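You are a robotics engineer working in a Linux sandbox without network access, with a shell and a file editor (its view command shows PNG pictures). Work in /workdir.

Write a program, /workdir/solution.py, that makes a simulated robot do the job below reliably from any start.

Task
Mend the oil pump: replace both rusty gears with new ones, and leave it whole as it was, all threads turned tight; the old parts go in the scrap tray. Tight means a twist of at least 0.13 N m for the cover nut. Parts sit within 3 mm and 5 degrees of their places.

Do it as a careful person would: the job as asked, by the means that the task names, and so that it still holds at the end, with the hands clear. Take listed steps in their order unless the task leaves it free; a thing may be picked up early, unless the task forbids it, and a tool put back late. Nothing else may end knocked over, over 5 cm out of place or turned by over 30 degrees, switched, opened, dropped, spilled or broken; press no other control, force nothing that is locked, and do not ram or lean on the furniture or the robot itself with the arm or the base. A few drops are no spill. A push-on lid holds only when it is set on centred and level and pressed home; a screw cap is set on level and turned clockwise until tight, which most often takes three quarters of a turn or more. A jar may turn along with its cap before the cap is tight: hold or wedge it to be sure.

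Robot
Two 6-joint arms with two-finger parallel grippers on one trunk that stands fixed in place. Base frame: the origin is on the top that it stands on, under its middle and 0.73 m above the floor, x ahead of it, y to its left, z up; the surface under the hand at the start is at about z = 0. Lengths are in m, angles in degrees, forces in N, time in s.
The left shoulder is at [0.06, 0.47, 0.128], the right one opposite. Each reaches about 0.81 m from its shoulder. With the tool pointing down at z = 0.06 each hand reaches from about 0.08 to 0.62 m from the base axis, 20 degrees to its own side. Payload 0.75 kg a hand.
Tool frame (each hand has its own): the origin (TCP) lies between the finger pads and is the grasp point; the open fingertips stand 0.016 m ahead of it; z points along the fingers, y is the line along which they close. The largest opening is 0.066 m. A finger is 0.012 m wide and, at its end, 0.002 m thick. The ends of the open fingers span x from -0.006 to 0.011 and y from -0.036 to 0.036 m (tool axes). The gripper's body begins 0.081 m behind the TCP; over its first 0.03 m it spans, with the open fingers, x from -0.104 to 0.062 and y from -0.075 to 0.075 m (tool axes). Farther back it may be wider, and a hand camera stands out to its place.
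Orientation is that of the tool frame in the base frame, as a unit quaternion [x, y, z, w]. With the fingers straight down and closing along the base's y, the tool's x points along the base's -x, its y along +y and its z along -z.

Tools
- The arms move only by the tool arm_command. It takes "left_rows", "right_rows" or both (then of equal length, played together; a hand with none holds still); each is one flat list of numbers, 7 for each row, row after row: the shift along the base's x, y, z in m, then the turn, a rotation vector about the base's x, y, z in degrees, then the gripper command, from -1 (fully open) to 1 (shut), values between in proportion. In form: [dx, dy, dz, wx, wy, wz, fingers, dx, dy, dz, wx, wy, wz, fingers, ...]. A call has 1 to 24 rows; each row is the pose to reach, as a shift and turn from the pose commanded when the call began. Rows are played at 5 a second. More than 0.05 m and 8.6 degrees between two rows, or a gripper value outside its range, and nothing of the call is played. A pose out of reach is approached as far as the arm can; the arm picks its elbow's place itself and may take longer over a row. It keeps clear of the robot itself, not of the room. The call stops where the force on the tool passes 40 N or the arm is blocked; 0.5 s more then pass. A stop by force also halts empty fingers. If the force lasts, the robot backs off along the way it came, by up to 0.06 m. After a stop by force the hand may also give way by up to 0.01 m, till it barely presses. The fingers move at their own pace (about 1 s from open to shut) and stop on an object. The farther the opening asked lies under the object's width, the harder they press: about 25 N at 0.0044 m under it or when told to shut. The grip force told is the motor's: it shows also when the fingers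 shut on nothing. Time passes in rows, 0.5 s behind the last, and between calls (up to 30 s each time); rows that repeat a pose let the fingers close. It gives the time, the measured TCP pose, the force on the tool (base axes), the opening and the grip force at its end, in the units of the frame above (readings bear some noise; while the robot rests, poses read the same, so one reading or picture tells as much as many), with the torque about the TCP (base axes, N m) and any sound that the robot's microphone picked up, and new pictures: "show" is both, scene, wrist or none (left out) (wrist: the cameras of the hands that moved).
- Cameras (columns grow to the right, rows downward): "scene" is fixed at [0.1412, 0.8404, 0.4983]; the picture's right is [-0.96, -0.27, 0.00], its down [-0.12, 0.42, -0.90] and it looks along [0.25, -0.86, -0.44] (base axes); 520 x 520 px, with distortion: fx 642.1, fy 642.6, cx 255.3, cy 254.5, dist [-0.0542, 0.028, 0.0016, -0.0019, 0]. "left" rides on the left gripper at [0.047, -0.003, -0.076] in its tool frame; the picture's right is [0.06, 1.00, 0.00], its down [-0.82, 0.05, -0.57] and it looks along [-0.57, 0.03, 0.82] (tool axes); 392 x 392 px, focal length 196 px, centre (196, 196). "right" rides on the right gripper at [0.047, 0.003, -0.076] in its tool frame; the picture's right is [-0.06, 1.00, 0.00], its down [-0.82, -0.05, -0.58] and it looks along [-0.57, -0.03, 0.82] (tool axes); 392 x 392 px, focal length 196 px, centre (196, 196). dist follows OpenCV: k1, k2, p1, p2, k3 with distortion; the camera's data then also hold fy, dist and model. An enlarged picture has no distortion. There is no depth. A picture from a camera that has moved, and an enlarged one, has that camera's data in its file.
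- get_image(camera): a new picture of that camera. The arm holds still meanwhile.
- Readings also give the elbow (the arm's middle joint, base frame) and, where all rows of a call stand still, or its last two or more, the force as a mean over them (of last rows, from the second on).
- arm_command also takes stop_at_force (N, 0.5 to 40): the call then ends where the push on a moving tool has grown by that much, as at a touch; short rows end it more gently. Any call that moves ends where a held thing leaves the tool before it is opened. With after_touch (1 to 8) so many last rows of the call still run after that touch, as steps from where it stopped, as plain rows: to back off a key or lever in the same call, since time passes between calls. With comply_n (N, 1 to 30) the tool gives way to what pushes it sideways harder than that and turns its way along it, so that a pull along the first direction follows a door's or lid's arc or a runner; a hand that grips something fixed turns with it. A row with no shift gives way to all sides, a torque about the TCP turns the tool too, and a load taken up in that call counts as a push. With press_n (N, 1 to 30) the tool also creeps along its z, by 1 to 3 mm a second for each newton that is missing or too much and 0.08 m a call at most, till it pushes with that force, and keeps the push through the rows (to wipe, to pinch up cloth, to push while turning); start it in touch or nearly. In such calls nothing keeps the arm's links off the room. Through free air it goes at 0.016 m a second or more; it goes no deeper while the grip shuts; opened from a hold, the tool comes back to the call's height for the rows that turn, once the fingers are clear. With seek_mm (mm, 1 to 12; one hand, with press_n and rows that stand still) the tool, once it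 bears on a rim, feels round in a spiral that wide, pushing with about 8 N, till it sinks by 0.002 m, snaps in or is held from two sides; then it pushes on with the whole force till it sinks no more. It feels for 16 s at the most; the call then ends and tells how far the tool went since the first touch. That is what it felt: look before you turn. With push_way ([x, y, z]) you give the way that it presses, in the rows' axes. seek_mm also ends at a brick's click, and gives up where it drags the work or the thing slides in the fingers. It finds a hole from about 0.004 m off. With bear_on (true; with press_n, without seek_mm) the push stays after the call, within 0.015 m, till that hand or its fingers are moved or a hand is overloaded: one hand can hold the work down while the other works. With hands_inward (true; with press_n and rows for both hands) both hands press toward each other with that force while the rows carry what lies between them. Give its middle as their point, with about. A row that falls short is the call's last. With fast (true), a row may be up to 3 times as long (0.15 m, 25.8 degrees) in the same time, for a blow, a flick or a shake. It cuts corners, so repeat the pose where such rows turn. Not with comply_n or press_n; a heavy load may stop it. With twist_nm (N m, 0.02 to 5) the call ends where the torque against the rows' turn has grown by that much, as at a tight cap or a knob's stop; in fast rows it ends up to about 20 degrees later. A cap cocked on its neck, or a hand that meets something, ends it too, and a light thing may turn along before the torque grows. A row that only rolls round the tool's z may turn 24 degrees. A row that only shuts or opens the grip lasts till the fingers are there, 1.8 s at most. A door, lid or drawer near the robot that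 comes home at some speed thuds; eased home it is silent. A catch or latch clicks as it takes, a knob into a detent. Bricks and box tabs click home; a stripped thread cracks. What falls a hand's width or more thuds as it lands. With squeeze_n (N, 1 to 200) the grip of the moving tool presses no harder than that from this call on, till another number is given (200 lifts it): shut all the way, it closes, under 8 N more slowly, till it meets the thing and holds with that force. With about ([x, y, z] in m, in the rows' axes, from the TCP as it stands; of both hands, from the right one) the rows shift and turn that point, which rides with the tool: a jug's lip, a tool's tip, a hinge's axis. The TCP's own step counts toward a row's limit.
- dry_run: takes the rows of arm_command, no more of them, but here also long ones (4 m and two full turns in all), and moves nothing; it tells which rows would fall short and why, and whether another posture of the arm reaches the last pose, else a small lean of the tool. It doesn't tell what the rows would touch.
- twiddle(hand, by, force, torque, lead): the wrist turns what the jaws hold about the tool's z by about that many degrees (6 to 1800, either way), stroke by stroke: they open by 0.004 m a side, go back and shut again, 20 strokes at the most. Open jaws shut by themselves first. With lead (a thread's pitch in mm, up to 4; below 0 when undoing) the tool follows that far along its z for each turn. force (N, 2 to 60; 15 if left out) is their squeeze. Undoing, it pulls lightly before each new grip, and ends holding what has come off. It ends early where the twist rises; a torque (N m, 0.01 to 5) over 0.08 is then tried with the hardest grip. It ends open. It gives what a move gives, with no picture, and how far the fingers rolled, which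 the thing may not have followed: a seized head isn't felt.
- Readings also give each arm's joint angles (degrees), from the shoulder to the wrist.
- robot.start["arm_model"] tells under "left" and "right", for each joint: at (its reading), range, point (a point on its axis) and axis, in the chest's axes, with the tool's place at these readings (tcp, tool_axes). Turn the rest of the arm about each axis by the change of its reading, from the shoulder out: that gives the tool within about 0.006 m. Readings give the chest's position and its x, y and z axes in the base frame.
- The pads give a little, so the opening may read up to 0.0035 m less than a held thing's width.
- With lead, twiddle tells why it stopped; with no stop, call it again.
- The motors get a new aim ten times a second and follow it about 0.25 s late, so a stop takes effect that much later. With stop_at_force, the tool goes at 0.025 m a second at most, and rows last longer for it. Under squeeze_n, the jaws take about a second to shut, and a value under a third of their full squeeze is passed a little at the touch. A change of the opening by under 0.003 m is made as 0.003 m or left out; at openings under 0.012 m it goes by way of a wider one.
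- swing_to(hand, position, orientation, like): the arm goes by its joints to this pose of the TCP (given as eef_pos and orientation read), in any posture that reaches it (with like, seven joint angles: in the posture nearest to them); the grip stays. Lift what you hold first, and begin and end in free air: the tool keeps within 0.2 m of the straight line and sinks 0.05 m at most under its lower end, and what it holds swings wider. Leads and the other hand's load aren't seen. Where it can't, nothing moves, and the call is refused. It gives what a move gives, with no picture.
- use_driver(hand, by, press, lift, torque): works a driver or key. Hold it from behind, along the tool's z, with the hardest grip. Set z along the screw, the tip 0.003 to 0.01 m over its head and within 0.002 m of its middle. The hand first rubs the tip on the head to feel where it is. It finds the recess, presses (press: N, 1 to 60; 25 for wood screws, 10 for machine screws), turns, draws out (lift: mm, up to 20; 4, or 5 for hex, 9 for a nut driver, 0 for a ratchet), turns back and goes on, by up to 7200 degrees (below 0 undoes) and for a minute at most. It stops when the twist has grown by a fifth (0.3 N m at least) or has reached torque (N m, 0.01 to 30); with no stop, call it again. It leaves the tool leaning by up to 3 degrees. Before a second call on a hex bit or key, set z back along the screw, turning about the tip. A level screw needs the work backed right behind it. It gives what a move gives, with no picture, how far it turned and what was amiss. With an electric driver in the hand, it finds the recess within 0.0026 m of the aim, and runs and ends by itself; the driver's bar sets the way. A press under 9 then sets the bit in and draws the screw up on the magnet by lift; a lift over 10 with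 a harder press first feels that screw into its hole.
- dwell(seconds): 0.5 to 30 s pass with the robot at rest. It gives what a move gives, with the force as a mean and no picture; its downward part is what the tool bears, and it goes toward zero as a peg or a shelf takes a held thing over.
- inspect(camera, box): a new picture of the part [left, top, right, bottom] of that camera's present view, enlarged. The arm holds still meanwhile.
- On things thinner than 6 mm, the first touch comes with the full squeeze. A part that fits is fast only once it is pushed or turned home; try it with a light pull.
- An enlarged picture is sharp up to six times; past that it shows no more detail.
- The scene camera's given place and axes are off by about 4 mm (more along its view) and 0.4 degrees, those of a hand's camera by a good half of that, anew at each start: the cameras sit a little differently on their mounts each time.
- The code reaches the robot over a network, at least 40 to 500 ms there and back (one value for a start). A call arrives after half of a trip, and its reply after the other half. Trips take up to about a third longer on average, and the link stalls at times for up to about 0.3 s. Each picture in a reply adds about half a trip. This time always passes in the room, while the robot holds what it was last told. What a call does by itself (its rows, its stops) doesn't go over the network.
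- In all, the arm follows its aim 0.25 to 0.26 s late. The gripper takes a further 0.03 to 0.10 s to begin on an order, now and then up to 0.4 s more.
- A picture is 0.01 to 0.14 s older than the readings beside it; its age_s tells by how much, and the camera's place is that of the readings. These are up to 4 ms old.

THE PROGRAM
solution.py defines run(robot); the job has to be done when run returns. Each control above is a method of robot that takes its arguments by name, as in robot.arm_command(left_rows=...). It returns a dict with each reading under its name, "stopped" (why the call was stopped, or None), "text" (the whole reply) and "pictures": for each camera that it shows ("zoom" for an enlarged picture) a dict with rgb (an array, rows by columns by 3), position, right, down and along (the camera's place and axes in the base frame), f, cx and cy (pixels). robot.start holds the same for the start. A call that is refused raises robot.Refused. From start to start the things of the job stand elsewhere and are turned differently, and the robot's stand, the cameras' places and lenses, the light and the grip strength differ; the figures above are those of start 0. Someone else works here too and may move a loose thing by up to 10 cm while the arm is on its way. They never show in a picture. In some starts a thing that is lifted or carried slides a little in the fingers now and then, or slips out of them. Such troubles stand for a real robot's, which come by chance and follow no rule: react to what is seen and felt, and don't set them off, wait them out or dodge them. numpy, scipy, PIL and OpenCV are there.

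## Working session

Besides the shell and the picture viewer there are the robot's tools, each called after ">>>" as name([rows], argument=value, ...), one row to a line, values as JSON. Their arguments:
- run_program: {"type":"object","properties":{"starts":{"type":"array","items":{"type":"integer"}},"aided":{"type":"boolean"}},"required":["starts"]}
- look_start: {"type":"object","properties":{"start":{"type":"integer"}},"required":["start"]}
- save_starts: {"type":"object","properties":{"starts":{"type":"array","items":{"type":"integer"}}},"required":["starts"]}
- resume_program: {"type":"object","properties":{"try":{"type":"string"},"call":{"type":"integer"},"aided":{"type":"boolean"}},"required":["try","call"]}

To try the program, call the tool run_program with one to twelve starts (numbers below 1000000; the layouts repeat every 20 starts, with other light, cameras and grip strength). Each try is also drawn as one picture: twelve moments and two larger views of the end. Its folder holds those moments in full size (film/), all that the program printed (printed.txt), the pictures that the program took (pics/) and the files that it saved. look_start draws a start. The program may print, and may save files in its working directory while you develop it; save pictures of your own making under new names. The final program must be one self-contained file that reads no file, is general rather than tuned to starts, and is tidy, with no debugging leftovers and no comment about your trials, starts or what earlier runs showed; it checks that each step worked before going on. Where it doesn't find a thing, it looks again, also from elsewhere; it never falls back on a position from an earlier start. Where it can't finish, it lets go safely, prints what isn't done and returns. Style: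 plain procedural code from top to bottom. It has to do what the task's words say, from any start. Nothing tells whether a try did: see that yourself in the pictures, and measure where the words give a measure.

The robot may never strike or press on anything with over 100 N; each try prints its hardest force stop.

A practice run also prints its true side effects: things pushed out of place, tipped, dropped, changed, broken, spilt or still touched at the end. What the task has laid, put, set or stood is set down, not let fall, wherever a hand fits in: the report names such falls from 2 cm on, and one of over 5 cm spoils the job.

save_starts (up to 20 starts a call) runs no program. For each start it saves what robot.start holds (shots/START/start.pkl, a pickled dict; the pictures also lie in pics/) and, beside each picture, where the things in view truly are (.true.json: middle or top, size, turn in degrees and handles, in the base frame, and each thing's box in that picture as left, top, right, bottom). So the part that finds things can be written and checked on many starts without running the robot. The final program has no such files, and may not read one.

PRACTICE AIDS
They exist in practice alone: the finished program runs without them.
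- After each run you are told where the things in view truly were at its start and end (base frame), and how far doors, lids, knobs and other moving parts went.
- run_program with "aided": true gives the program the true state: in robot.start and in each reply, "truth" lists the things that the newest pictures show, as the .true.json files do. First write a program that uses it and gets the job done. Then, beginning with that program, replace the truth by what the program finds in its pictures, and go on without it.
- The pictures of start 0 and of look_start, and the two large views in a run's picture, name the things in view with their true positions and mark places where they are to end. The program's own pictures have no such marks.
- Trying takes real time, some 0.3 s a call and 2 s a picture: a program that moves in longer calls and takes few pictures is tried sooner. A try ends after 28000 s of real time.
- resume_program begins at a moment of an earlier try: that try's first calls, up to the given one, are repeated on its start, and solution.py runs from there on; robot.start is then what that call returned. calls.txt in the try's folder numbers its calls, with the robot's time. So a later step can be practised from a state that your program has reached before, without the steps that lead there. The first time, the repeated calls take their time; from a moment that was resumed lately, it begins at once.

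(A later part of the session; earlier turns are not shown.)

```bash
cd /workdir && cat src/10_base.py src/20_shapes.py src/30_models.py
```

```text
"""Mend the oil pump: take it apart, scrap the rusty gears, fit new ones and close it tight.

All work is done in the pump's own frame: origin on the table under its middle, x along
it, z up. The hand cameras fit edge models of the parts, and each fit of the pump also
corrects what the arm believes about its own pose. Lengths are in m, angles in degrees.
"""
from types import SimpleNamespace

import cv2
import numpy as np
from numpy.linalg import inv, norm
from scipy.spatial import ConvexHull
from scipy.spatial.transform import Rotation

RAD = np.pi / 180

# Measures of the parts.
BODY_TOP = 0.052
COVER_HEIGHT = 0.014
COVER_TOP = BODY_TOP + COVER_HEIGHT
STUD_X = 0.049
STUD_TOP = 0.0808
BORE_X = 0.0153
GEAR_SEAT = 0.012
GEAR_FACE = 0.040
GEAR_HEIGHT = 0.054
NUT_HEIGHT = 0.0119
NUT_FREE = 0.075
PITCH = 0.0015
TIGHT = 0.13
TRAY_FLOOR = 0.004
TRAY_HEIGHT = 0.035

# Measures of the robot.
OPEN = 0.066
TIP = 0.0163
WRIST_ROOM = 150
FRICTION = np.array([0.135, 0.66, 0.38, 0.18, 0.17, 0.19])
TURNING_JOINTS = [0, 1, 3, 4, 5, 6]


class Stuck(Exception):
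    """The job cannot be carried on."""


class Lost(Exception):
    """A part is not where it should be, or has left the hand."""


# ---------------------------------------------------------------- poses

def frame(shift=(0, 0, 0), turn=(0, 0, 0)):
    """Pose matrix from a shift and a rotation vector."""
    pose = np.eye(4)
    pose[:3, :3] = cv2.Rodrigues(np.asarray(turn, float) * RAD)[0]
    pose[:3, 3] = shift
    return pose


def flat(x, y, z=0.0, yaw=0.0):
    return frame((x, y, z), (0, 0, yaw))


def from_axes(origin, axes):
    pose = frame(origin)
    pose[:3, :3] = Rotation.from_matrix(np.transpose(axes)).as_matrix()
    return pose


def apply(pose, points):
    return np.asarray(points, float) @ pose[:3, :3].T + pose[:3, 3]


def turn_of(pose):
    return Rotation.from_matrix(pose[:3, :3]).as_rotvec(degrees=True)


def twist_of(pose):
    return np.r_[pose[:3, 3], turn_of(pose)]


def gap(goal, pose):
    """Shift and turn, in the outer frame's axes, that take pose to goal."""
    return np.r_[goal[:3, 3] - pose[:3, 3], turn_of(goal[:3, :3] @ pose[:3, :3].T)]


def nudged(pose, shift, turn=(0, 0, 0)):
    """The pose shifted, and turned about its own origin, in the outer frame's axes."""
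    moved = frame(turn=turn) @ pose
    moved[:3, 3] = pose[:3, 3] + shift
    return moved


def raised(pose, height):
    return nudged(pose, (0, 0, height))


def yaw_of(pose):
    return np.arctan2(pose[1, 0] - pose[0, 1], pose[0, 0] + pose[1, 1]) / RAD


def tilt_of(pose):
    return np.arccos(np.clip(pose[2, 2], -1, 1)) / RAD


def slant_of(tool):
    """How far the fingers point away from straight down."""
    return 180 - tilt_of(tool)


def wrapped(angle, period=360):
    return (angle + period / 2) % period - period / 2


def hand_down(point, heading, lean=0.0):
    """Tool pose with its camera looking toward heading, the fingers leaning that way."""
    return flat(*point, heading) @ frame(turn=(0, 180 - lean, 0))


def heading_of(tool):
    return np.arctan2(-tool[0, 1], tool[1, 1]) / RAD


def about(place):
    """Matrix that turns a twist about the outer frame's origin into one about place's own axes."""
    back = inv(place)
    change = np.kron(np.eye(2), back[:3, :3])
    change[:3, 3:] = np.cross(back[:3, 3], back[:3, :3].T).T * RAD
    return change


def apart(pose, other):
    """Distance of two poses as seen from above."""
    return norm(pose[:2, 3] - other[:2, 3])


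def spread(shift, turn):
    """Covariance of a pose from its standard deviations."""
    return np.diag(np.r_[np.broadcast_to(shift, 3), np.broadcast_to(turn, 3)] ** 2)


# ---------------------------------------------------------------- shapes
# An edge sample is a row: point (3), tangent (3), kind. A solid is a stack of half spaces.

PLAIN, BLUE = 0, 1


def line(start, end, count, kind=PLAIN):
    start, end = np.array(start, float), np.array(end, float)
    steps = (np.arange(count)[:, None] + 0.5) / count
    tangent = (end - start) / norm(end - start)
    return np.c_[start + (end - start) * steps, np.tile([*tangent, kind], (count, 1))]


def circle(x, y, z, radius, count, kind=PLAIN):
    angle = (np.arange(count) + 0.5) * 2 * np.pi / count
    cos, sin, ones = np.cos(angle), np.sin(angle), np.ones(count)
    return np.c_[x + radius * cos, y + radius * sin, z * ones, -sin, cos, 0 * ones, kind * ones]


def outline(corners, z, pitch, kind=PLAIN):
    return np.vstack([line([*a, z], [*b, z], max(1, round(norm(b - a) / pitch)), kind)
                      for a, b in zip(corners, np.roll(corners, -1, 0))])


def ngon(x, y, radius, count=12, first=0.0):
    angle = (first + np.arange(count) * 360 / count) * RAD
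    return np.c_[x + radius * np.cos(angle), y + radius * np.sin(angle)]


def rectangle(half_x, half_y):
    return np.array([[1, 1], [-1, 1], [-1, -1], [1, -1]]) * [half_x, half_y]


def rounded(half_x, half_y, radius, facets):
    angle = (90 * np.arange(4)[:, None] + np.linspace(0, 90, facets + 1)) * RAD
    arcs = radius * np.stack([np.cos(angle), np.sin(angle)], -1)
    return (rectangle(half_x - radius, half_y - radius)[:, None] + arcs).reshape(-1, 2)


def prism(corners, low, high):
    sides = np.roll(corners, -1, 0) - corners
    normals = np.c_[sides[:, 1], -sides[:, 0]] / norm(sides, axis=1)[:, None]
    walls = np.c_[normals, np.zeros(len(normals)), -(normals * corners).sum(1)]
    return np.vstack([walls, [0, 0, 1, -high], [0, 0, -1, low]])


def hull(points):
    return np.unique(ConvexHull(points).equations.round(6), axis=0)


def placed(solids, pose):
    back = inv(pose)
    return [solid @ back for solid in solids]


def moved_edges(edges, pose):
    return np.c_[apply(pose, edges[:, :3]), edges[:, 3:6] @ pose[:3, :3].T, edges[:, 6]]


def faces(edges, eye):
    """Which samples of an anticlockwise outline lie on walls that face the eye."""
    return (np.c_[edges[:, 4], -edges[:, 3]] * (eye[:2] - edges[:, :2])).sum(1) > 0


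def flanks(x, y, low, high, radius, eye, count):
    """The two lines that bound an upright cylinder as seen from the eye."""
    toward = eye[:2] - (x, y)
    side = np.arccos(min(1, radius / norm(toward)))
    angles = np.arctan2(toward[1], toward[0]) + np.array([side, -side])
    feet = np.c_[x + radius * np.cos(angles), y + radius * np.sin(angles)]
    return np.vstack([line([*foot, low], [*foot, high], count) for foot in feet])


def hidden(points, eye, solids):
    """Which points have a solid between them and the eye."""
    result = np.zeros(len(points), bool)
    for solid in solids:
        near = points @ solid[:, :3].T + solid[:, 3] + 0.0004
        far = solid[:, :3] @ eye + solid[:, 3] + 0.0004
        crossing = near / (near - far + 1e-12)
        enter = np.where((near > 0) & (far <= 0), crossing, 0).max(1)
        leave = np.where((near <= 0) & (far > 0), crossing, 1).min(1)
        result |= (leave > enter) & ~((near > 0) & (far > 0)).any(1)
    return result


def room(points, solids):
    """How far, at least, each point is from the nearest solid."""
    return np.min([(points @ solid[:, :3].T + solid[:, 3]).max(-1) for solid in solids], axis=0)



# ---------------------------------------------------------------- models of the things
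# A model gives the edge samples that can be seen from an eye point, in the thing's own frame.

BODY = rounded(0.0631, 0.0272, 0.020, 5)
PLATE = rectangle(0.0923, 0.0482)
BOLTS = rectangle(0.0823, 0.0382)
HEXAGON = ngon(0, 0, 0.00987, 6, 30)
TRAY_RIM = rounded(0.085, 0.060, 0.012, 3)
TOOTH = np.array([[11.08, -1.34], [13.9, -1.38], [17.12, -0.8], [17.12, 0.8], [13.9, 1.38], [11.08, 1.34]]) / 1000
TEETH = [flat(0, 0, 0, 36 * k) for k in range(10)]
OTHER_END = frame((0, 0, GEAR_HEIGHT), (180, 0, 0))
GEAR_RIM = np.vstack([TOOTH @ tooth[:2, :2].T for tooth in TEETH])
FINGER_LINES = np.array([[[7.31, 0.01, 16.43], [-1.63, -0.09, 16.2]],
                         [[-1.93, -0.11, 15.91], [-24.03, 6.07, -44.46]],
                         [[7.57, 2.36, 16.2], [15.9, 20.21, -25.0]],
                         [[1.32, 1.89, -1.8], [-10.47, 5.07, -34.51]]]) / 1000
FINGER_CORNERS = np.array([[8.5, -1, 17], [-3, -1, 17], [8.5, 3, 17], [-3, 3, 17],
                           [-31, 6, -60], [-31, 45, -60], [24, 45, -60], [24, 6, -60]]) / 1000

STUD_SOLIDS = [prism(ngon(x, 0, 0.005), 0, STUD_TOP) for x in (STUD_X, -STUD_X)]
PUMP_SOLIDS = [prism(BODY, 0, BODY_TOP - 0.001), *STUD_SOLIDS,
               *[prism(ngon(*bolt, 0.005), 0, 0.012) for bolt in BOLTS],
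               prism(rectangle(0.011, 0.014) + (0, 0.042), 0.018, 0.042),
               prism(rectangle(0.009, 0.009) + (-0.025, -0.036), 0.018, 0.040)]
COVER_SOLIDS = [prism(BODY, 0, COVER_HEIGHT)]
NUT_SOLIDS = [prism(HEXAGON, 0, 0.010), prism(ngon(0, 0, 0.0078), 0, NUT_HEIGHT)]
GEAR_SOLIDS = [prism(ngon(0, 0, 0.006), 0.001, 0.053), prism(ngon(0, 0, 0.0112, 20), 0.0145, 0.039),
               *[prism(rectangle(0.0168, 0.0014), 0.015, 0.039) @ tooth for tooth in TEETH[:5]]]
TRAY_SOLIDS = [prism(rectangle(*half) + side * np.array(middle), 0, TRAY_HEIGHT) for side in (1, -1)
               for half, middle in (((0.085, 0.002), (0, 0.058)), ((0.002, 0.060), (0.083, 0)))]
ROBOT_SOLIDS = [prism(ngon(0, 0, 0.045), 0, 1), prism(ngon(0, 0, 0.06), 0, 0.03),
                *[prism(ngon(0.06, y, 0.07), 0, 0.2) for y in (0.47, -0.47)]]
FINGER_RIBS = np.vstack([line(FINGER_CORNERS[tip], FINGER_CORNERS[root], 20)[:, :3]
                         for tip, root in ((0, 7), (1, 4), (2, 6), (3, 5))])
HAND_BODY = np.vstack([*[outline(rectangle(0.083, 0.075) - (0.021, 0), z, 0.02) for z in (-0.081, -0.111)],
                       outline(rectangle(0.025, 0.025) + (0.052, 0), -0.058, 0.015),
                       circle(0, 0, -0.2, 0.05, 12)])[:, :3]


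def hand_points(width):
    finger = np.minimum(FINGER_RIBS + (0, width / 2, 0), 0.075)
    return np.vstack([finger, finger * [1, -1, 1], HAND_BODY])


def finger_edges(width):
    edges = np.vstack([line(a + 0.12 * (b - a), b - 0.08 * (b - a), count)
                       for (a, b), count in zip(FINGER_LINES, (6, 30, 24, 12))])
    edges[:, 1] += width / 2
    return np.vstack([edges, edges * [1, -1, 1, 1, -1, 1, 1]])


def finger_solids(width):
    return [hull((FINGER_CORNERS + [0, width / 2, 0]) * [1, side, 1]) for side in (1, -1)]


def unhidden(edges, eye, solids):
    return edges[~hidden(edges[:, :3], eye, solids)]


PLATE_FOOT, PLATE_RIM = (outline(PLATE, z, 0.0045, BLUE) for z in (0.0004, 0.0052))
BODY_FOOT = outline(BODY, 0.0056, 0.004, BLUE)
PUMP_MARKS = np.vstack([outline(BODY, BODY_TOP, 0.0035),
                        *[circle(*bolt, 0.0075, 0.00725, 16, BLUE) for bolt in BOLTS],
                        *[circle(x, 0, STUD_TOP, 0.0038, 16) for x in (STUD_X, -STUD_X)]])
BORE_RIMS = np.vstack([rim[rim[:, 0] * x > 0.002 * BORE_X] for x in (BORE_X, -BORE_X)
                       for rim in [circle(x, 0, 0.0514, 0.01815, 48)]])
COVER_FOOT = outline(BODY, 0, 0.004)
COVER_MARKS = np.vstack([outline(rounded(0.0633, 0.02735, 0.0203, 5), COVER_HEIGHT, 0.003),
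                         *[circle(side * x, 0, z, radius, 18) for side in (1, -1) for x, z, radius in (
                             (BORE_X, COVER_HEIGHT, 0.00775), (BORE_X, 0.0127, 0.00625),
                             (STUD_X, COVER_HEIGHT, 0.00685), (STUD_X, 0.0127, 0.00535))]])
NUT_MARKS = np.vstack([circle(0, 0, NUT_HEIGHT, 0.007925, 28), circle(0, 0, NUT_HEIGHT, 0.0057, 20),
                       circle(0, 0, 0.0012, 0.01086, 32), outline(HEXAGON, 0.0109, 0.0025),
                       *[line([*corner, 0.004], [*corner, 0.0095], 3) for corner in HEXAGON]])
GEAR_END = np.vstack([outline(GEAR_RIM, GEAR_FACE, 0.002), circle(0, 0, GEAR_HEIGHT, 0.00463, 18),
                      circle(0, 0, 0.0526, 0.00604, 18), circle(0, 0, GEAR_FACE, 0.00604, 18)])
GEAR_TIPS = np.vstack([moved_edges(line([0.0181, y, 0.016], [0.0181, y, 0.037], 5), tooth)
                       for tooth in TEETH for y in (0.00075, -0.00075)])


def pump_edges(eye):
    return unhidden(np.vstack([PLATE_FOOT[faces(PLATE_FOOT, eye)], PLATE_RIM[~faces(PLATE_RIM, eye)],
                               BODY_FOOT[faces(BODY_FOOT, eye)], PUMP_MARKS]), eye, PUMP_SOLIDS)


def open_pump_edges(eye):
    return np.vstack([pump_edges(eye), unhidden(BORE_RIMS, eye, STUD_SOLIDS)])


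def closed_pump_edges(eye):
    lid = flat(0, 0, BODY_TOP)
    top = moved_edges(COVER_MARKS[np.abs(np.abs(COVER_MARKS[:, 0]) - STUD_X) ** 2
                                  + COVER_MARKS[:, 1] ** 2 > 0.008 ** 2], lid)
    return np.vstack([unhidden(pump_edges(eye), eye, placed(COVER_SOLIDS, lid)),
                      unhidden(top, eye, STUD_SOLIDS)])


def cover_edges(eye):
    return np.vstack([COVER_MARKS, COVER_FOOT[faces(COVER_FOOT, eye)]])


def nut_edges(eye):
    return unhidden(NUT_MARKS, eye, NUT_SOLIDS)


def gear_edges(eye):
    edges = [GEAR_TIPS]
    for end in GEAR.ends:
        local = apply(end, eye)
        rise = (local[2] - GEAR_FACE) / norm(local - (0, 0, GEAR_FACE))
        if rise > -0.6:
            stub = flanks(0, 0, 0.041, 0.052, 0.00604, local, 6)
            edges.append(moved_edges(np.vstack([GEAR_END[::1 if rise > 0.45 else 4], stub]), end))
    return unhidden(np.vstack(edges), eye, GEAR_SOLIDS)


def tray_edges(eye):
    return outline(TRAY_RIM, TRAY_HEIGHT, 0.005)


def resting(kind, tilt, bearings, phases):
    """Poses in which a thing, tilted so far about its middle, touches the ground round the origin."""
    poses = [flat(0, 0, 0, bearing) @ frame(turn=(0, tilt, 0)) @ flat(0, 0, -kind.height / 2, phase)
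             for bearing in bearings for phase in phases]
    return [raised(pose, -apply(pose, kind.corners)[:, 2].min()) for pose in poses]


def upright(kind):
    return resting(kind, 0, [0], range(0, kind.period, kind.yaw_step))


def lying(kind):
    """The poses in which a thing can rest on level ground."""
    return upright(kind) + (resting(kind, 90, range(0, 180, 10), (0, 18)) if kind is GEAR else [])


def tumbled(kind, top):
    """The poses in which a thing can come to rest on others, at heights up to top."""
    phases = np.arange(0, kind.period, 1.4 * kind.yaw_step)
    leaning = [pose for tilt, step in ((18, 60), (40, 30), (65, 15))
               for pose in resting(kind, tilt, range(0, 360, step), phases)]
    return [raised(pose, height) for height in np.arange(0, top, 0.016) for pose in lying(kind) + leaning]


def rims(*levels):
    return np.vstack([np.c_[rim, np.full(len(rim), z)] for rim, z in levels])


# How each kind of thing is found and held. Its shape repeats after period, and for each of its
# ends; a fit counts from sure on. The hand's point pad comes to lie on its axis at grip_height.
# It finds its guides on the pump from play off. Its weight lowers the hand by sag.
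NUT = SimpleNamespace(
    name="nut", edges=nut_edges, solids=NUT_SOLIDS, height=NUT_HEIGHT,
    corners=rims((ngon(0, 0, 0.0108), 0), (HEXAGON, 0.011)), period=60, ends=[np.eye(4)],
    yaw_step=15, step=0.001, blur=1.0, seen_from=0.11, sure=0.36,
    pad=(0.0022, 0, 0.012), grip_height=0.008, headings=range(30, 390, 60), leans=(0,),
    opening=0.034, width=0.0161, play=0.0013, sag=0.0)
GEAR = SimpleNamespace(
    name="gear", edges=gear_edges, solids=GEAR_SOLIDS, height=GEAR_HEIGHT,
    corners=rims(*[(ngon(0, 0, radius, 10), z) for radius, z in ((0.005, 0), (0.018, 0.014), (0.018, GEAR_FACE),
                                                                 (0.005, GEAR_HEIGHT))]),
    period=36, ends=[np.eye(4), OTHER_END], yaw_step=9, step=0.0012, blur=0.9, seen_from=0.17, sure=0.26,
    pad=(0.002, 0, 0.0125), grip_height=0.0468, headings=range(0, 360, 18),
    leans=(0, 15, -15, 30, -25, 45, -45, 55, -50), opening=0.024, width=0.0112, play=0.0013, sag=0.002)
COVER = SimpleNamespace(
    name="cover", edges=cover_edges, solids=COVER_SOLIDS, height=COVER_HEIGHT,
    corners=rims(*[(outline(BODY, 0, 0.02)[:, :2], z) for z in (0, COVER_HEIGHT)]), period=180, ends=[np.eye(4)],
    yaw_step=6, step=0.003, blur=1.3, seen_from=0.2, sure=0.36,
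    pad=(0.0027, 0, 0.0125), grip_height=0.007, headings=(0, 180), leans=(0, 15, -15),
    opening=OPEN, width=0.0539, play=0.0024, sag=0.005)
TRAY = SimpleNamespace(
    name="scrap tray", edges=tray_edges, solids=TRAY_SOLIDS, height=TRAY_HEIGHT,
    corners=rims((TRAY_RIM, 0), (TRAY_RIM, TRAY_HEIGHT)), period=180,
    yaw_step=6, step=0.004, blur=1.5, seen_from=0.24, sure=0.45)
```

```bash
cd /workdir && cat src/40_fit.py src/50_arm.py
```

```text
# ---------------------------------------------------------------- fitting models to pictures

def view_of(picture):
    image = cv2.GaussianBlur(picture["rgb"].astype(np.float32), (0, 0), 0.6)
    return SimpleNamespace(
        image=image, clear=np.pad(np.ones((len(image) - 4,) * 2, np.uint8), 2), tensors={},
        told=from_axes(picture["position"], [picture["right"], picture["down"], picture["along"]]),
        focal=float(picture["f"]), centre=np.float32([picture["cx"], picture["cy"]]) - 0.5)


def project(view, points):
    return points[..., :2] / np.maximum(points[..., 2:], 1e-3) * view.focal + view.centre


def sample(image, pixels):
    pixels = pixels.astype(np.float32)
    return cv2.remap(image, pixels[..., 0], pixels[..., 1], cv2.INTER_LINEAR,
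                     borderMode=cv2.BORDER_REPLICATE)


def in_picture(view, pixels):
    return ((pixels > 2) & (pixels < len(view.image) - 3)).all(-1)


def blueness(image):
    return (image[..., 2] - image[..., 0]) / (image[..., 2] + image[..., 0] + 20)


def edge_pixels(view, edges, pose):
    """Pixels and unit normals of edge samples; pose is that of their frame in the camera's."""
    points = apply(pose, edges[:, :3])
    pixels = project(view, points)
    along = project(view, points + 1e-4 * edges[:, 3:6] @ pose[:3, :3].T) - pixels
    along /= norm(along, axis=1)[:, None] + 1e-12
    return pixels, np.c_[along[:, 1], -along[:, 0]]


def edges_nearby(view, edges, pose, reach):
    """For each sample its normal, and the place and weight of picture edges along it."""
    pixels, normals = edge_pixels(view, edges, pose)
    steps = np.arange(-reach - 1, reach + 1.01, 0.5)
    grid = pixels[:, None] + steps[None, :, None] * normals[:, None]
    sideways = (normals[:, ::-1] * [-1, 1])[:, None]
    profile = sum(sample(view.image, grid + k * sideways) for k in (-1.5, -0.5, 0.5, 1.5)) / 4
    change = profile[:, 2:] - profile[:, :-2]
    light = change.mean(2)
    colour = norm(change - light[..., None], axis=2)
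    plain = np.hypot(light, 1.5 * colour) / (profile[:, 1:-1].mean(2) + 25)
    blue = blueness(profile)
    strength = np.where(edges[:, 6:] == BLUE, 2 * np.abs(blue[:, 2:] - blue[:, :-2]), plain)
    before, here, after = strength[:, :-2], strength[:, 1:-1], strength[:, 2:]
    peaks = np.where((here > before) & (here >= after) & (here > 0.02), here, 0)
    places = steps[2:-2] + 0.25 * (before - after) / np.minimum(before - 2 * here + after, -1e-9)
    best = np.argsort(-peaks, axis=1)[:, :5]
    places = np.take_along_axis(np.where(peaks > 0, places, 0), best, 1)
    peaks = np.take_along_axis(peaks, best, 1)
    weights = peaks ** 2 / (peaks ** 2 + 0.06 ** 2) * np.sqrt(peaks / (peaks[:, :1] + 1e-9))
    return normals, (normals * pixels).sum(1)[:, None] + places, weights


def visible(view, model, pose, solids):
    """The model's edge samples that the picture can show; solids are in the camera's frame."""
    edges = model(inv(pose)[:3, 3])
    points = apply(pose, edges[:, :3])
    shown = in_picture(view, project(view, points)) & (points[:, 2] > 0.02)
    return edges[shown & ~hidden(points, np.zeros(3), solids)]


def agreement(view, edges, pose):
    """By how much the picture has more edges on the samples than just beside them, from 0 to 1."""
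    normals, places, weights = edges_nearby(view, edges, pose, 6)
    misses = places - (normals * project(view, apply(pose, edges[:, :3]))).sum(1)[:, None]
    totals = [(weights * np.exp(-0.5 * (misses - aside) ** 2)).sum(1) for aside in (0, 2.6, -2.6)]
    on, *beside = [(total / (total + 0.15)).mean() for total in totals]
    return (on - np.mean(beside)) / (1 - np.mean(beside))


def fit_model(view, model, expected, doubt, solids=(), start=None, widths=(3, 2, 1.4, 1, 0.7)):
    """Pose of a model in the camera's frame, from its edges and an expected pose.

    Gives the pose, its covariance about the model's own axes and how well the picture agrees.
    """
    pose = expected if start is None else start
    trust = inv(doubt)
    for width in widths:
        edges = visible(view, model, pose, solids)
        if len(edges) < 35:
            return expected, doubt, 0.0
        normals, places, weights = edges_nearby(view, edges, pose, int(3 * width + 1))
        for _ in range(3):
            points = apply(pose, edges[:, :3])
            misses = places - (normals * project(view, points)).sum(1)[:, None]
            votes = weights * np.exp(-0.5 * (misses / width) ** 2)
            total = votes.sum(1)
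            miss = (votes * misses).sum(1) / (total + 1e-12)
            found = total / (total + 0.15)
            slope = np.c_[normals, -(normals * points[:, :2]).sum(1) / points[:, 2]]
            slope = slope * view.focal / points[:, 2:] @ pose[:3, :3]
            slope = np.c_[slope, np.cross(edges[:, :3], slope) * RAD]
            weighted = slope.T * found / max(1.0, 0.5 * width ** 2)
            covariance = inv(weighted @ slope + trust)
            step = covariance @ (weighted @ miss - trust @ twist_of(inv(expected) @ pose))
            pose = pose @ frame(step[:3], step[3:])
    return pose, covariance, agreement(view, edges, pose)


def edge_tensor(view, blur):
    """Squared gradients (xx, xy, yy) of light and colour, fit for scoring edge directions."""
    if blur not in view.tensors:
        image = np.log(cv2.GaussianBlur(view.image, (0, 0), blur) + 25)
        light = image.mean(2, keepdims=True)
        image = np.dstack([light, 1.5 * (image - light)])
        dx, dy = (cv2.Sobel(image, cv2.CV_32F, *order) * blur / 8 for order in ((1, 0), (0, 1)))
        tensor = np.dstack([(dx * dx).sum(2), (dx * dy).sum(2), (dy * dy).sum(2)])
        tensor /= tensor[..., :1] + tensor[..., 2:] + 0.025 ** 2
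        view.tensors[blur] = tensor * view.clear[..., None]
    return view.tensors[blur]


def best_match(view, model, poses, shifts, solids=(), blur=1.3, most=150):
    """The pose, among poses each moved by shifts (camera axes), that lies best on the edges."""
    tensor = edge_tensor(view, blur)
    best, best_score = poses[0], 0.0
    for pose in poses:
        edges = model(inv(pose)[:3, 3])
        edges = edges[~hidden(apply(pose, edges[:, :3]), np.zeros(3), solids)]
        if len(edges) < 12:
            continue
        edges = edges[np.linspace(0, len(edges) - 1, min(most, len(edges))).astype(int)]
        x, y = edge_pixels(view, edges, pose)[1].T
        across = np.c_[x * x - y * y, 4 * x * y, y * y - x * x].astype(np.float32)
        points = apply(pose, edges[:, :3]).astype(np.float32)[None] + shifts.astype(np.float32)[:, None]
        scores = sample(tensor, project(view, points)).reshape(len(shifts), -1) @ across.ravel() / len(edges)
        if scores.max() > best_score:
            best, best_score = nudged(pose, shifts[scores.argmax()]), scores.max()
    return best, best_score


def lattice(spans, step):
    """Points of a grid about the origin that reaches spans along x, y and z."""
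    axes = [np.arange(-int(span / step + 1e-6), int(span / step + 1e-6) + 1) * step for span in spans]
    return np.stack(np.meshgrid(*axes), -1).reshape(-1, 3)


# ---------------------------------------------------------------- the arms
# What an arm believes is a vector of errors: its base (6), its joints' zeros (6), the
# bending of its shoulder (1), and what is left over at the place where it now is (6).

SHOULDER = np.eye(6)[1]
STRIDE = 0.005
LEFT_OVER = spread(0.001, 0.2)
FIRST_DOUBT = np.diag(np.r_[0.012, 0.012, 0.003, 0.5, 0.5, 3.0,
                            1.0, 1.0, 1.5, 2.5, 2.5, 2.5, 1.0, np.sqrt(np.diag(LEFT_OVER))] ** 2)


def make_arm(robot, name):
    model = robot.start["arm_model"][name]
    chest = np.array(robot.start["chest position"])
    axes = np.array(model["axis"])[TURNING_JOINTS]
    arm = SimpleNamespace(
        robot=robot, name=name, base=np.eye(4),
        zero=np.array(model["at"])[TURNING_JOINTS], limits=np.array(model["range"])[TURNING_JOINTS],
        pivots=np.array(model["point"])[TURNING_JOINTS] + chest,
        axes=axes / norm(axes, axis=1)[:, None],
        home=from_axes(model["tcp"] + chest, model["tool_axes"]),
        errors=np.zeros(19), doubt=FIRST_DOUBT.copy(), droop=np.zeros(6),
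        width=robot.start[name + "_grip_width"], grip=-1.0, load=None, hold=None)
    arm.joints = arm.zero.copy()
    arm.told_mount = inv(arm.home) @ view_of(robot.start["pictures"][name]).told
    arm.mount = arm.told_mount
    arm.command = aim(arm, arm.joints)
    return arm


def chain(arm, joints):
    """Tool pose, and a point and the direction of each joint's axis, in the base frame."""
    pose, pivots, axes = np.eye(4), [], []
    for pivot, axis, angle in zip(arm.pivots, arm.axes, joints - arm.zero):
        pivots.append(pose[:3, :3] @ pivot + pose[:3, 3])
        axes.append(pose[:3, :3] @ axis)
        link = frame(turn=axis * angle)
        link[:3, 3] = pivot - link[:3, :3] @ pivot
        pose = pose @ link
    return pose @ arm.home, np.array(pivots), np.array(axes)


def joints_at(arm, goal, guess):
    """Joint angles near guess that give a pose in the base frame, or None."""
    joints = np.array(guess, float)
    for _ in range(25):
        pose, pivots, axes = chain(arm, joints)
        slopes = np.vstack([np.cross(axes, pose[:3, 3] - pivots).T * RAD, axes.T])
        step = np.linalg.lstsq(slopes, gap(goal, pose), rcond=1e-8)[0]
        joints += step * min(1, 25 / (np.abs(step).max() + 1e-12))
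        if np.abs(step).max() < 0.01:
            return joints
    return None


def overhang(arm, joints):
    """How far elbow and wrist stand out from the shoulder, as weighed by gravity."""
    pivots = chain(arm, joints)[1]
    out = np.cross(pivots[2:5] - pivots[1], (0, 0, -1)) @ chain(arm, joints)[2][1]
    return 0.3 * out[0] + out[2]


def bent(arm, joints):
    """What the links' angles differ from the motors' angles by."""
    return arm.errors[6:12] + SHOULDER * (2 + arm.errors[12]) * (overhang(arm, joints) - 0.45)


def footing(arm):
    return frame(arm.errors[:3], arm.errors[3:6]) @ arm.base


def tool_pose(arm, joints=None):
    """Where the tool truly is, in the pump's frame."""
    joints = arm.joints if joints is None else joints
    pose = footing(arm) @ chain(arm, joints + bent(arm, joints))[0]
    return nudged(pose, arm.errors[13:16], arm.errors[16:])


def readings_for(arm, goal, guess=None):
    """The joint readings at which the tool truly has a pose, or None."""
    goal = inv(footing(arm)) @ nudged(goal, -arm.errors[13:16], -arm.errors[16:])
    if guess is None:
        out = goal[:2, 3] - arm.pivots[0, :2]
        bearing = np.arctan2(out[1], out[0]) / RAD
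        heading = np.arctan2(goal[1, 1], goal[0, 1]) / RAD - 90
        way = arm.axes[0, 2]
        guess = [way * bearing, 10, 90, 0, 80, way * wrapped(bearing - heading)]
    links = joints_at(arm, goal, guess)
    return None if links is None else links - bent(arm, links)


def reach(arm, goal, guess=None):
    joints = readings_for(arm, goal, guess)
    if joints is None:
        raise Stuck(f"the {arm.name} arm cannot reach a place where it is needed")
    return joints


def take_reading(arm, pose, guess):
    """Follow the arm to a pose that its motors tell, forgetting what held only at the old place."""
    joints = joints_at(arm, pose, guess)
    joints = np.array(guess) if joints is None else joints
    change = gap(pose, chain(arm, arm.joints)[0])
    keep = np.exp(-norm(change[:3]) / 0.15 - norm(change[3:]) / 200)
    arm.errors[13:] *= keep
    arm.doubt[13:] *= keep
    arm.doubt[:, 13:] *= keep
    arm.doubt[13:, 13:] += LEFT_OVER * (1 - keep ** 2 + 0.02)
    arm.joints = joints


def act(arm, control, **arguments):
    """Call a control of the robot and take in the arm's readings."""
    reply = getattr(arm.robot, control)(**arguments)
    pose = frame(reply[arm.name + "_eef_pos"])
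    pose[:3, :3] = Rotation.from_quat(reply[arm.name + "_orientation"]).as_matrix()
    take_reading(arm, pose, np.array(reply[arm.name + "_joint angles"])[TURNING_JOINTS])
    arm.width = reply[arm.name + "_grip_width"]
    return reply


def error_slopes(arm):
    """How the hand moves, as a twist about the pump's origin, with each of the arm's errors."""
    _, pivots, axes = chain(arm, arm.joints + bent(arm, arm.joints))
    pivots, axes = apply(footing(arm), pivots), axes @ footing(arm)[:3, :3].T
    by_joint = np.vstack([np.cross(pivots, axes).T * RAD, axes.T])
    by_place = np.eye(6)
    by_place[:3, 3:] = np.cross(tool_pose(arm)[:3, 3], np.eye(3)).T * RAD
    return np.c_[np.eye(6), by_joint, by_joint[:, 1] * (overhang(arm, arm.joints) - 0.45), by_place]


def aim(arm, joints, way=0):
    """The command that holds the joints against gravity, and against friction if they go that way."""
    sag = np.array([0, -2.5 * overhang(arm, joints), -0.35, 0, 0, 0]) + arm.droop
    return raised(chain(arm, joints + sag + way * FRICTION)[0], arm.load.kind.sag if arm.load else 0)


def play(arm, poses, **options):
    """Send commanded poses (base frame) as rows and keep track of the last one."""
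    for first in range(0, len(poses), 24):
        part = poses[first:first + 24]
        rows = [float(v) for pose in part for v in (*gap(pose, arm.command), arm.grip)]
        reply = act(arm, "arm_command", **{arm.name + "_rows": rows}, **options)
        if reply["stopped"] or "out of reach" in reply["text"]:
            arm.command = chain(arm, arm.joints)[0]
            break
        arm.command = part[-1]
    if arm.load:
        arm.load.pose = tool_pose(arm) @ arm.hold
        if reply["stopped"]:
            act(arm, "dwell", seconds=1.0)
        if arm.width < arm.load.kind.width - 0.004:
            raise Lost(f"the {arm.load.kind.name} slipped out of the fingers")
    return reply


def follow(arm, path, least=1.0, **options):
    """Lead the joints along a path and let them rest; learn from those that went at least so far."""
    anchor, way, run, poses = arm.joints.copy(), np.zeros(6), np.zeros(6), []
    for joints in path:
        step = np.where(np.abs(joints - anchor) > 0.04, joints - anchor, 0)
        run = np.where(step * way < 0, 0, run) + np.abs(step)
        way = np.where(step == 0, way, np.sign(step))
        anchor += step
        poses.append(aim(arm, joints, way))
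    reply = play(arm, poses + [poses[-1], aim(arm, path[-1])], **options)
    if not reply["stopped"]:
        arm.droop += 0.3 * np.clip(path[-1] - arm.joints, -0.8, 0.8) * (run > least)
    return reply


def straight_path(arm, here, goal, speed):
    """Joint readings that take the tool along a straight line, starting and ending gently."""
    start, end = reach(arm, here), reach(arm, goal)
    turn = max(norm(gap(goal, here)[3:]), abs(end[5] - start[5] - end[0] + start[0]))
    count = int(np.ceil(max(norm(goal[:3, 3] - here[:3, 3]) / (0.2 * speed), turn / 6.5) * 1.2)) + 1
    pace = np.minimum(np.minimum(np.arange(count) + 1, count - np.arange(count) - 0.5), 2.5)
    path = []
    for share in np.cumsum(pace) / pace.sum():
        between = start + share * (end - start)
        pose = tool_pose(arm, between)
        pose[:3, 3] = here[:3, 3] + share * (goal[:3, 3] - here[:3, 3])
        joints = readings_for(arm, pose, between)
        path.append(between if joints is None else joints)
    return path


def move(arm, goal, speed=0.15, **options):
    return follow(arm, straight_path(arm, tool_pose(arm), goal, speed), **options)


def settle(arm, goal, spot, within, height):
    """Bring a spot of the tool to where goal has it, by the joints that move most finely."""
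    def miss_of(goal, pose):
        return np.r_[apply(goal, spot) - apply(pose, spot), gap(goal, pose)[3:]]

    for _ in range(8):
        here = tool_pose(arm)
        miss = miss_of(goal, here)
        if norm(miss[:2]) > 0.003 or abs(miss[2]) > 0.005 or norm(miss[3:5]) > 1.5:
            move(arm, goal, speed=0.05, least=0.2)
            continue
        wrong = np.array([norm(miss[:2]) > within] * 2 + [abs(miss[2]) > height, abs(miss[5]) > 1])
        if not wrong.any():
            return True
        wrong[:2] = True
        outward = 4 if abs(wrapped(arm.joints[3], 180)) < 45 else 2
        joints, axes = np.array([0, outward, 1, 5])[wrong], np.array([0, 1, 2, 5])[wrong]
        slopes = np.array([miss_of(tool_pose(arm, arm.joints + 0.1 * np.eye(6)[joint]), here)[axes] * 10
                           for joint in joints]).T
        target = arm.joints.copy()
        target[joints] += np.clip(np.linalg.solve(slopes, miss[axes]), -1.5, 1.5)
        follow(arm, [target], least=0.04)
    return False


def lower(arm, goal, push=0.011):
    """Go down to goal, or till the hand lags by push; gives how far above goal it comes to rest.

    Wherever it may meet something the shoulder moves alone, so that the fingers do not swing aside.
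    """
    def above(joints):
        return tool_pose(arm, joints)[2, 3] - goal[2, 3]

    height = wanted = before = above(arm.joints)
    softness = min(1, (height - above(arm.joints + SHOULDER)) / (0.5 * RAD))
    stride, push = STRIDE * softness, push * softness ** 1.5
    while height > -0.006 and height - wanted < (push if height > 0.0015 else 0.003 * softness):
        wanted, joints = min(wanted, height) - stride, arm.joints
        if before - height > 0.7 * stride and height > stride:
            joints = reach(arm, raised(tool_pose(arm), -stride), joints)
        dip = (above(joints) - wanted) / (above(joints) - above(joints + SHOULDER))
        follow(arm, [joints + dip * SHOULDER], least=np.inf)
        before, height = height, above(arm.joints)
    return height


def wiggle(arm):
    """Stir the hand a little, to free a part that is caught in its guides."""
    stirred = [nudged(arm.command, (*shift, 0), (0, 0, 2 * (-1) ** k)) for k, shift in enumerate(ngon(0, 0, 0.0015, 6))]
    play(arm, [*np.repeat(stirred, 2, axis=0), arm.command])


def open_to(arm, width):
    """Ask for an opening; the next rows carry it out."""
    arm.grip = float(np.clip(1 - 2 * width / OPEN, -1, 1))


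def set_fingers(arm, width, **options):
    open_to(arm, width)
    return play(arm, [arm.command], **options)


def rest(arm):
    """Stop pressing on whatever the hand touches."""
    return play(arm, [aim(arm, arm.joints)])


def wrist(arm):
    """How far the hand is rolled clockwise, as seen from above, from the middle of its range."""
    return arm.joints[5] * arm.axes[0, 2]


def roll(arm, start, angle, step=23.0, rise=0.0, **options):
    """Set the fingers at a commanded pose, then turn about their axis, anticlockwise as seen from above."""
    count = max(1, int(np.ceil(abs(angle) / step)))
    poses = [start @ frame(turn=(0, 0, -angle * k / count)) for k in range(count + 1)]
    return play(arm, poses + [raised(poses[-1], rise)] * bool(rise), **options)
```

```bash
cd /workdir && cat src/60_look.py
```

```text
# ---------------------------------------------------------------- looking

WHOLE, UPPER_LEFT, UPPER_RIGHT = (0, 0, 392, 392), (0, 0, 220, 220), (172, 0, 392, 220)
AHEAD = (48, 0, 344, 296)
STANDING = spread([0.02, 0.02, 0.0005], [0.2, 0.2, 30])
LOOSE = spread([0.02, 0.02, 0.008], [4, 4, 30])
ON_STUD = spread([0.0005, 0.0005, 0.002], [0.5, 0.5, 30])
CELL = 0.004
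CELLS = lattice([0.6, 0.6, 0], CELL).reshape(301, 301, 3)


def look(arm, box=AHEAD):
    """An enlarged picture of the hand camera, with the camera's believed pose."""
    view = view_of(arm.robot.inspect(camera=arm.name, box=[int(v) for v in box])["pictures"]["zoom"])
    take_reading(arm, view.told @ inv(arm.told_mount), arm.joints)
    view.pose = tool_pose(arm) @ arm.mount
    view.fingers = placed(finger_solids(arm.width), inv(arm.mount))
    for side in (1, -1):
        corners = apply(inv(arm.mount), (FINGER_CORNERS + [0, arm.width / 2, 0]) * [1, side, 1])
        cv2.fillConvexPoly(view.clear, cv2.convexHull(project(view, corners).astype(np.int32)), 0)
    return view


def look_at(arm, thing, margin):
    """A picture of a thing and of a margin round it."""
    points = apply(inv(tool_pose(arm) @ arm.mount) @ thing.pose, thing.kind.corners)
    pixels = project(arm.lens, points)
    size = int(np.clip(np.ptp(pixels, axis=0).max() + 2 * margin * arm.lens.focal / points[:, 2].mean(), 80, 392))
    corner = np.clip((pixels.min(0) + pixels.max(0) - size) // 2, 0, 392 - size)
    return look(arm, (*corner, *(corner + size)))


def calibrate_mount(arm, view):
    """Find how the camera sits on the hand from where it sees the fingers."""
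    edges = finger_edges(arm.width)
    expected = inv(arm.told_mount)
    start, _ = best_match(view, lambda eye: edges, [expected], lattice([0.008] * 3, 0.0008))
    pose, _, found = fit_model(view, lambda eye: edges, expected, spread(0.01, 0.02), start=start,
                               widths=(2, 1.4, 1, 0.7))
    if found > 0.55:
        arm.mount = inv(pose)
    return found > 0.55


def sight(arm, view, model, place, doubt, solids, start, widths, sure):
    """Fit a model that should stand at place, give or take doubt, and correct the arm's belief by it.

    Gives where the model stands, or None if the picture does not show it.
    """
    slopes = about(place) @ error_slopes(arm)
    before = slopes @ arm.doubt @ slopes.T + doubt
    seen, after, found = fit_model(view, model, inv(view.pose) @ place, before, solids, start, widths)
    if found < sure:
        return None
    gain = arm.doubt @ slopes.T @ inv(before)
    for _ in range(3):
        miss = twist_of(inv(place) @ tool_pose(arm) @ arm.mount @ seen)
        arm.errors -= gain @ miss
        place = place @ frame(*(doubt @ inv(before) @ miss).reshape(2, 3))
    arm.doubt -= gain @ (before - after) @ gain.T
    view.pose = tool_pose(arm) @ arm.mount
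    return place


def solids_of(shop, but=()):
    return [solid for thing in shop.things if not any(thing is other for other in but)
            for solid in placed(thing.kind.solids, thing.pose)]


def sight_pump(shop, arm, view):
    """Fit the pump in a picture; tells whether it was there."""
    on = norm(shop.cover.pose[:3, 3] - (0, 0, BODY_TOP)) < 0.003
    model = closed_pump_edges if on else open_pump_edges
    expected = inv(view.pose)
    solids = view.fingers + placed(solids_of(shop, [shop.cover] * int(on)), expected)
    slopes = error_slopes(arm)
    start = None
    if np.trace((slopes @ arm.doubt @ slopes.T)[:2, :2]) > 0.003 ** 2:
        poses = [expected @ flat(0, 0, z, yaw) for z in (-0.01, 0, 0.01) for yaw in (-5, -2.5, 0, 2.5, 5)]
        start, _ = best_match(view, model, poses, lattice([0.05, 0.05, 0], 0.0025) @ expected[:3, :3].T, solids, 2.0)
    widths = (4, 3, 2, 1.4, 1, 0.7)
    return sight(arm, view, model, np.eye(4), np.zeros((6, 6)), solids, start, widths, 0.38) is not None


def recognise(shop, arm, thing, span, doubt=None):
    """Measure a thing that should be within span of its place; tells whether it is."""
    kind, view = thing.kind, look_at(arm, thing, span + 0.004)
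    doubt, back = thing.doubt if doubt is None else doubt, inv(view.pose)
    solids = view.fingers + placed(PUMP_SOLIDS + solids_of(shop, [thing]), back)
    steps = min(kind.period / 2, 120 * span / np.abs(kind.corners[:, :2]).max()) // kind.yaw_step
    poses = [back @ raised(thing.pose @ flat(0, 0, 0, yaw), z) for z in (-span / 3, 0, span / 3)
             for yaw in np.arange(-steps, steps + 1) * kind.yaw_step]
    start, _ = best_match(view, kind.edges, poses, lattice([span, span, 0], span / 16) @ back[:3, :3].T, solids, 2.0)
    pose = sight(arm, view, kind.edges, thing.pose, doubt, solids, start, (3, 2, 1.4, 1), kind.sure)
    if pose is not None:
        thing.pose = pose
    return pose is not None


def looks_rusty(arm, gear):
    view = look_at(arm, gear, 0.004)
    pixels = project(view, apply(inv(view.pose) @ gear.pose, circle(0, 0, 0.034, 0.008, 40)[:, :3]))
    return np.median(blueness(sample(view.image, pixels[None]))) < -0.14


def measure_hold(arm):
    """Find how the load sits in the fingers; it may have slid or swung between them."""
    load, kind = arm.load, arm.load.kind
    view, camera, pad = look_at(arm, load, 0.012), inv(arm.mount), frame(kind.pad)
    fits = [fit_model(view, kind.edges, camera @ arm.hold, spread(0.002, 1.5), view.fingers, None, (5, 4, 3, 2, 1.4, 1))]
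    if fits[0][2] < kind.sure + 0.15:
        shifts = lattice([0.008, 0.001, 0.008], 0.0005) @ arm.mount[:3, :3]
        spins = [flat(0, 0, 0, yaw) for yaw in ((-12, 0, 12) if kind is GEAR else (0,))]
        swung = [camera @ pad @ frame(turn=(0, tilt, 0)) @ inv(pad) @ arm.hold for tilt in range(-90, 91, 5)]
        matches = [best_match(view, kind.edges, [pose @ spin for spin in spins], shifts, view.fingers, 2.0, 80)
                   for pose in swung]
        fits += [fit_model(view, kind.edges, start, spread(0.002, 4), view.fingers, None, (3, 2, 1.4, 1))
                 for start, _ in sorted(matches, key=lambda match: -match[1])[:5]]
    pose, _, found = max(fits, key=lambda fit: fit[2])
    if found > kind.sure:
        arm.hold = arm.mount @ pose
        load.pose = tool_pose(arm) @ arm.hold
    return found > kind.sure


def search(view, model, poses, centre, span, step, blur):
    """The best match on each tile of the table around centre, as (score, pose), best first."""
    back, tile = inv(view.pose), 32 * step
    shifts = lattice([tile / 2, tile / 2, 0], step) @ back[:3, :3].T
    hits = []
    for middle in lattice([span + tile / 2, span + tile / 2, 0], tile) + (*centre, 0):
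        pixel = project(view, apply(back, middle))
        if (np.abs(pixel / len(view.image) - 0.5) < 0.6).all():
            pose, score = best_match(view, model, [back @ flat(*middle) @ pose for pose in poses], shifts,
                                     blur=blur, most=100)
            hits.append((score, view.pose @ pose))
    return sorted(hits, key=lambda hit: -hit[0])


def levelled(pose):
    return flat(*pose[:2, 3], 0, yaw_of(pose))


def detect(view, kind, poses, taken, centre=None, span=0.3, solids=(), slack=1):
    """Things of a kind that are near one of the poses, away from the taken places, as (quality, pose)."""
    centre = view.pose[:2, 3] if centre is None else centre
    hits = [(score, pose) for score, pose in search(view, kind.edges, poses, centre, span, kind.step, kind.blur)
            if all(apart(pose, other) > 0.015 for other in taken)]
    doubt, solids = slack ** 2 * spread([0.003, 0.003, 0.006], [2, 2, 8]), placed(solids, inv(view.pose))
    results = []
    for score, pose in hits[:4]:
        pose, _, found = fit_model(view, kind.edges, inv(view.pose) @ pose, doubt, view.fingers + solids,
                                   widths=(2,) * (slack - 1) + (1.4, 1, 0.7))
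        found *= len(visible(view, kind.edges, pose, view.fingers)) / len(kind.edges(inv(pose)[:3, 3]))
        if found > 0.8 * kind.sure:
            results.append((found * score, view.pose @ pose))
    return sorted(results, key=lambda result: -result[0])


def bare_table(view):
    """Which cells of the table a picture shows as part of its largest plain patch."""
    tensor = edge_tensor(view, 1.3)
    plain = (tensor[..., 0] + tensor[..., 2] < 0.25) * view.clear
    plain = cv2.morphologyEx(plain, cv2.MORPH_OPEN, np.ones((7, 7), np.uint8))
    _, patches, sizes, _ = cv2.connectedComponentsWithStats(plain, connectivity=4)
    largest = (patches == 1 + sizes[1:, cv2.CC_STAT_AREA].argmax()).astype(np.uint8)
    pixels = project(view, apply(inv(view.pose), CELLS))
    return (sample(largest, pixels) > 0) & in_picture(view, pixels)


def depth_into(cells):
    """For each cell, how far inside the marked cells it lies; below zero, how far outside."""
    inside, outside = (cv2.distanceTransform(mask.astype(np.uint8), cv2.DIST_L2, 5) for mask in (cells, ~cells))
    return (inside - outside) * CELL


def on_map(values, points):
    return sample(values, (points[None, :, :2] - CELLS[0, 0, :2]) / CELL)[0]
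```

```bash
cd /workdir && cat src/70_plan.py
```

```text
# ---------------------------------------------------------------- choosing places and ways

CRUISE = 0.094


def cramp(shop, arm, pose, width, thing=None):
    """How closely the hand, at a pose, comes to things: 0 is roomy, infinite is touching."""
    own = hand_points(width)
    points = apply(pose, own)
    solids = PUMP_SOLIDS + placed(ROBOT_SOLIDS, footing(arm)) + solids_of(shop, [thing])
    share = np.minimum(room(points, solids), points[:, 2]) / np.minimum(0.001 + 0.12 * (TIP - own[:, 2]), 0.015)
    if share.min() < 0:
        return np.inf
    over_tall = (on_map(shop.tall, points) + 0.015)[points[:, 2] < 0.28].max(initial=0)
    return 10 * max(0, 1 - share.min()) ** 2 + (over_tall / 0.02) ** 2


def strain(arm, pose):
    """How awkward a pose is for an arm: 0 is easy, infinite is out of reach."""
    if norm(pose[:2, 3] - apply(footing(arm), arm.pivots[0])[:2]) > 0.72:
        return np.inf
    joints = readings_for(arm, pose)
    if joints is None or joints[2] < 32 or (np.abs(joints - arm.limits.mean(1)) > np.ptp(arm.limits, axis=1) / 2 - 12).any():
        return np.inf
    return norm([max(0, 70 - joints[2]) / 20, joints[3] / 45, max(0, 30 - abs(joints[4])) / 12, joints[5] / 150]) ** 2


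def cruising(pose, thing=None, hold=None):
    """The pose raised until the hand, and a thing held so, clear the pump."""
    points = np.vstack([hand_points(0), *([apply(hold, thing.kind.corners)] if thing else [])])
    return raised(pose, max(0, CRUISE - apply(pose, points)[:, 2].min()))


def effort(shop, arm, place, thing, hold):
    """What it costs to bring the hand down on a place with a thing held so."""
    pose = place @ inv(hold)
    if slant_of(pose) > 57:
        return np.inf
    cost = strain(arm, cruising(pose, thing, hold))
    if cost == np.inf or strain(arm, pose) == np.inf:
        return np.inf
    return cost + cramp(shop, arm, pose, thing.kind.opening, thing)


def hold_of(kind, heading, lean):
    """The pose of a thing in the tool's frame, when it is gripped with that heading and lean."""
    height = kind.grip_height + 0.003 * abs(np.sin(lean * RAD))
    return frame(kind.pad) @ inv(hand_down((0, 0, height), heading, lean))


def choose_place(shop, arm, thing, hold, places):
    """The easiest of some places for a thing held so, with its cost; earlier ones are preferred."""
    costs = [effort(shop, arm, place, thing, hold) + 0.02 * rank for rank, place in enumerate(places)]
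    return (min(costs), places[int(np.argmin(costs))]) if places else (np.inf, None)


def choose_grip(shop, thing, places):
    """The arm and the hold with which a thing is best taken and brought to one of places(arm)."""
    kind, best = thing.kind, (np.inf,)
    for arm in sorted(shop.arms, key=lambda arm: arm is not shop.busy):
        goals = places(arm)
        for lean in kind.leans:
            least = abs(lean) / 15 + 0.5 * (arm is not shop.busy)
            options = [(pose, hold) for pose in (thing.pose @ end for end in kind.ends)
                       for hold in (hold_of(kind, heading, lean) for heading in kind.headings)
                       if least < best[0] and abs((pose @ inv(hold))[2, 1]) < 0.35]
            costs = [least + effort(shop, arm, pose, thing, hold) for pose, hold in options]
            for index in np.argsort(costs)[:2]:
                pose, hold = options[index]
                if costs[index] < best[0]:
                    cost = costs[index] + choose_place(shop, arm, thing, hold, goals)[0]
                    best = min(best, (cost, arm, pose, hold), key=lambda option: option[0])
    if best[0] == np.inf:
        raise Stuck(f"no hand can get at the {kind.name}")
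    _, arm, thing.pose, hold = best
    return arm, hold


def free_places(shop, arm, thing):
    """Roomy places on the bare table within an arm's reach, the nearest to the pump first."""
    solids, shoulder = solids_of(shop, [thing]), apply(footing(arm), arm.pivots[0])
    rim, places = thing.kind.corners * [1, 1, 0] + (0, 0, 0.005), []
    for point in lattice([0.3, 0.3, 0], 0.015):
        reach = norm(point[:2] - shoulder[:2])
        if not 0.2 < reach < 0.54 or apply(inv(footing(arm)), point)[0] < 0.06:
            continue
        for yaw in range(0, thing.kind.period, 90):
            points = apply(flat(*point, yaw), rim)
            space = min(-on_map(shop.clutter, points).max(), room(points, solids).min())
            if space > 0.012:
                cost = norm(point) + 6 * max(0, 0.035 - space) + 2 * max(0, reach - 0.48) + yaw / 3000
                places.append((cost, flat(*point, yaw)))
    best = sorted(places, key=lambda place: place[0])[:24:2]
    return [place @ flat(0, 0, 0, yaw) for _, place in best for yaw in range(0, 360, max(60, thing.kind.period))]


def fly(shop, arm, goal, speed=0.18):
    """Take the hand up, across and down to a pose, by way of open space if it would come close to things."""
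    here = tool_pose(arm)
    if apart(here, goal) > 0.015 or norm(gap(goal, here)[3:]) > 25:
        start, end = (cruising(pose, arm.load, arm.hold) for pose in (here, goal))
        way = [start, end]
        cramps = [cramp(shop, arm, tool_pose(arm, joints), arm.width, arm.load)
                  for joints in straight_path(arm, start, end, speed)]
        if max(cramps) > max(cramps[0], cramps[-1]) + 3:
            middle = apply(inv(footing(arm)), (start[:3, 3] + end[:3, 3]) / 2)
            hub = apply(footing(arm), (0.22, middle[1], max(start[2, 3], end[2, 3])))
            way[1:1] = [nudged(pose, hub - pose[:3, 3]) for pose in (start, end)]
    else:
        way = []
    for stop, following in zip(way, way[1:] + [goal]):
        if min(norm(gap(stop, other) * [1000, 1000, 250, 1, 1, 1]) for other in (tool_pose(arm), following)) > 2:
            move(arm, stop, speed)
    if move(arm, goal, speed)["stopped"]:
        move(arm, goal, speed / 2)
    if norm(gap(goal, tool_pose(arm))[:3]) > 0.025:
        raise Stuck(f"the {arm.name} arm is held up")


def stand_by(shop, arm):
    side = np.sign(arm.pivots[0, 1])
    fly(shop, arm, footing(arm) @ hand_down((0.27, 0.44 * side, 0.28), -30 * side), 0.22)


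def travel(shop, arm, goal):
    """Take a hand to a pose, with the other one out of the way."""
    if shop.busy is not arm:
        stand_by(shop, shop.busy)
        shop.busy = arm
    fly(shop, arm, goal)


def go_and_see(shop, point, distance, arms):
    """Point a hand's camera at a point from above; gives the arm, or None if none can."""
    options = []
    for arm in arms:
        for heading in range(0, 360, 30):
            for lean in (0, 20):
                pose = hand_down(point, heading, lean) @ frame((0, 0, -distance))
                cost = strain(arm, pose) + lean / 15 + (arm is not shop.busy)
                if cost < np.inf:
                    cost += cramp(shop, arm, pose, OPEN) + abs(wrapped(heading - heading_of(tool_pose(arm)))) / 180
                    options.append((cost, arm, pose))
    cost, arm, pose = min(options, key=lambda option: option[0], default=(np.inf, None, None))
    if cost == np.inf:
        return None
    if not arm.load:
        open_to(arm, OPEN)
    travel(shop, arm, pose)
    return arm
```

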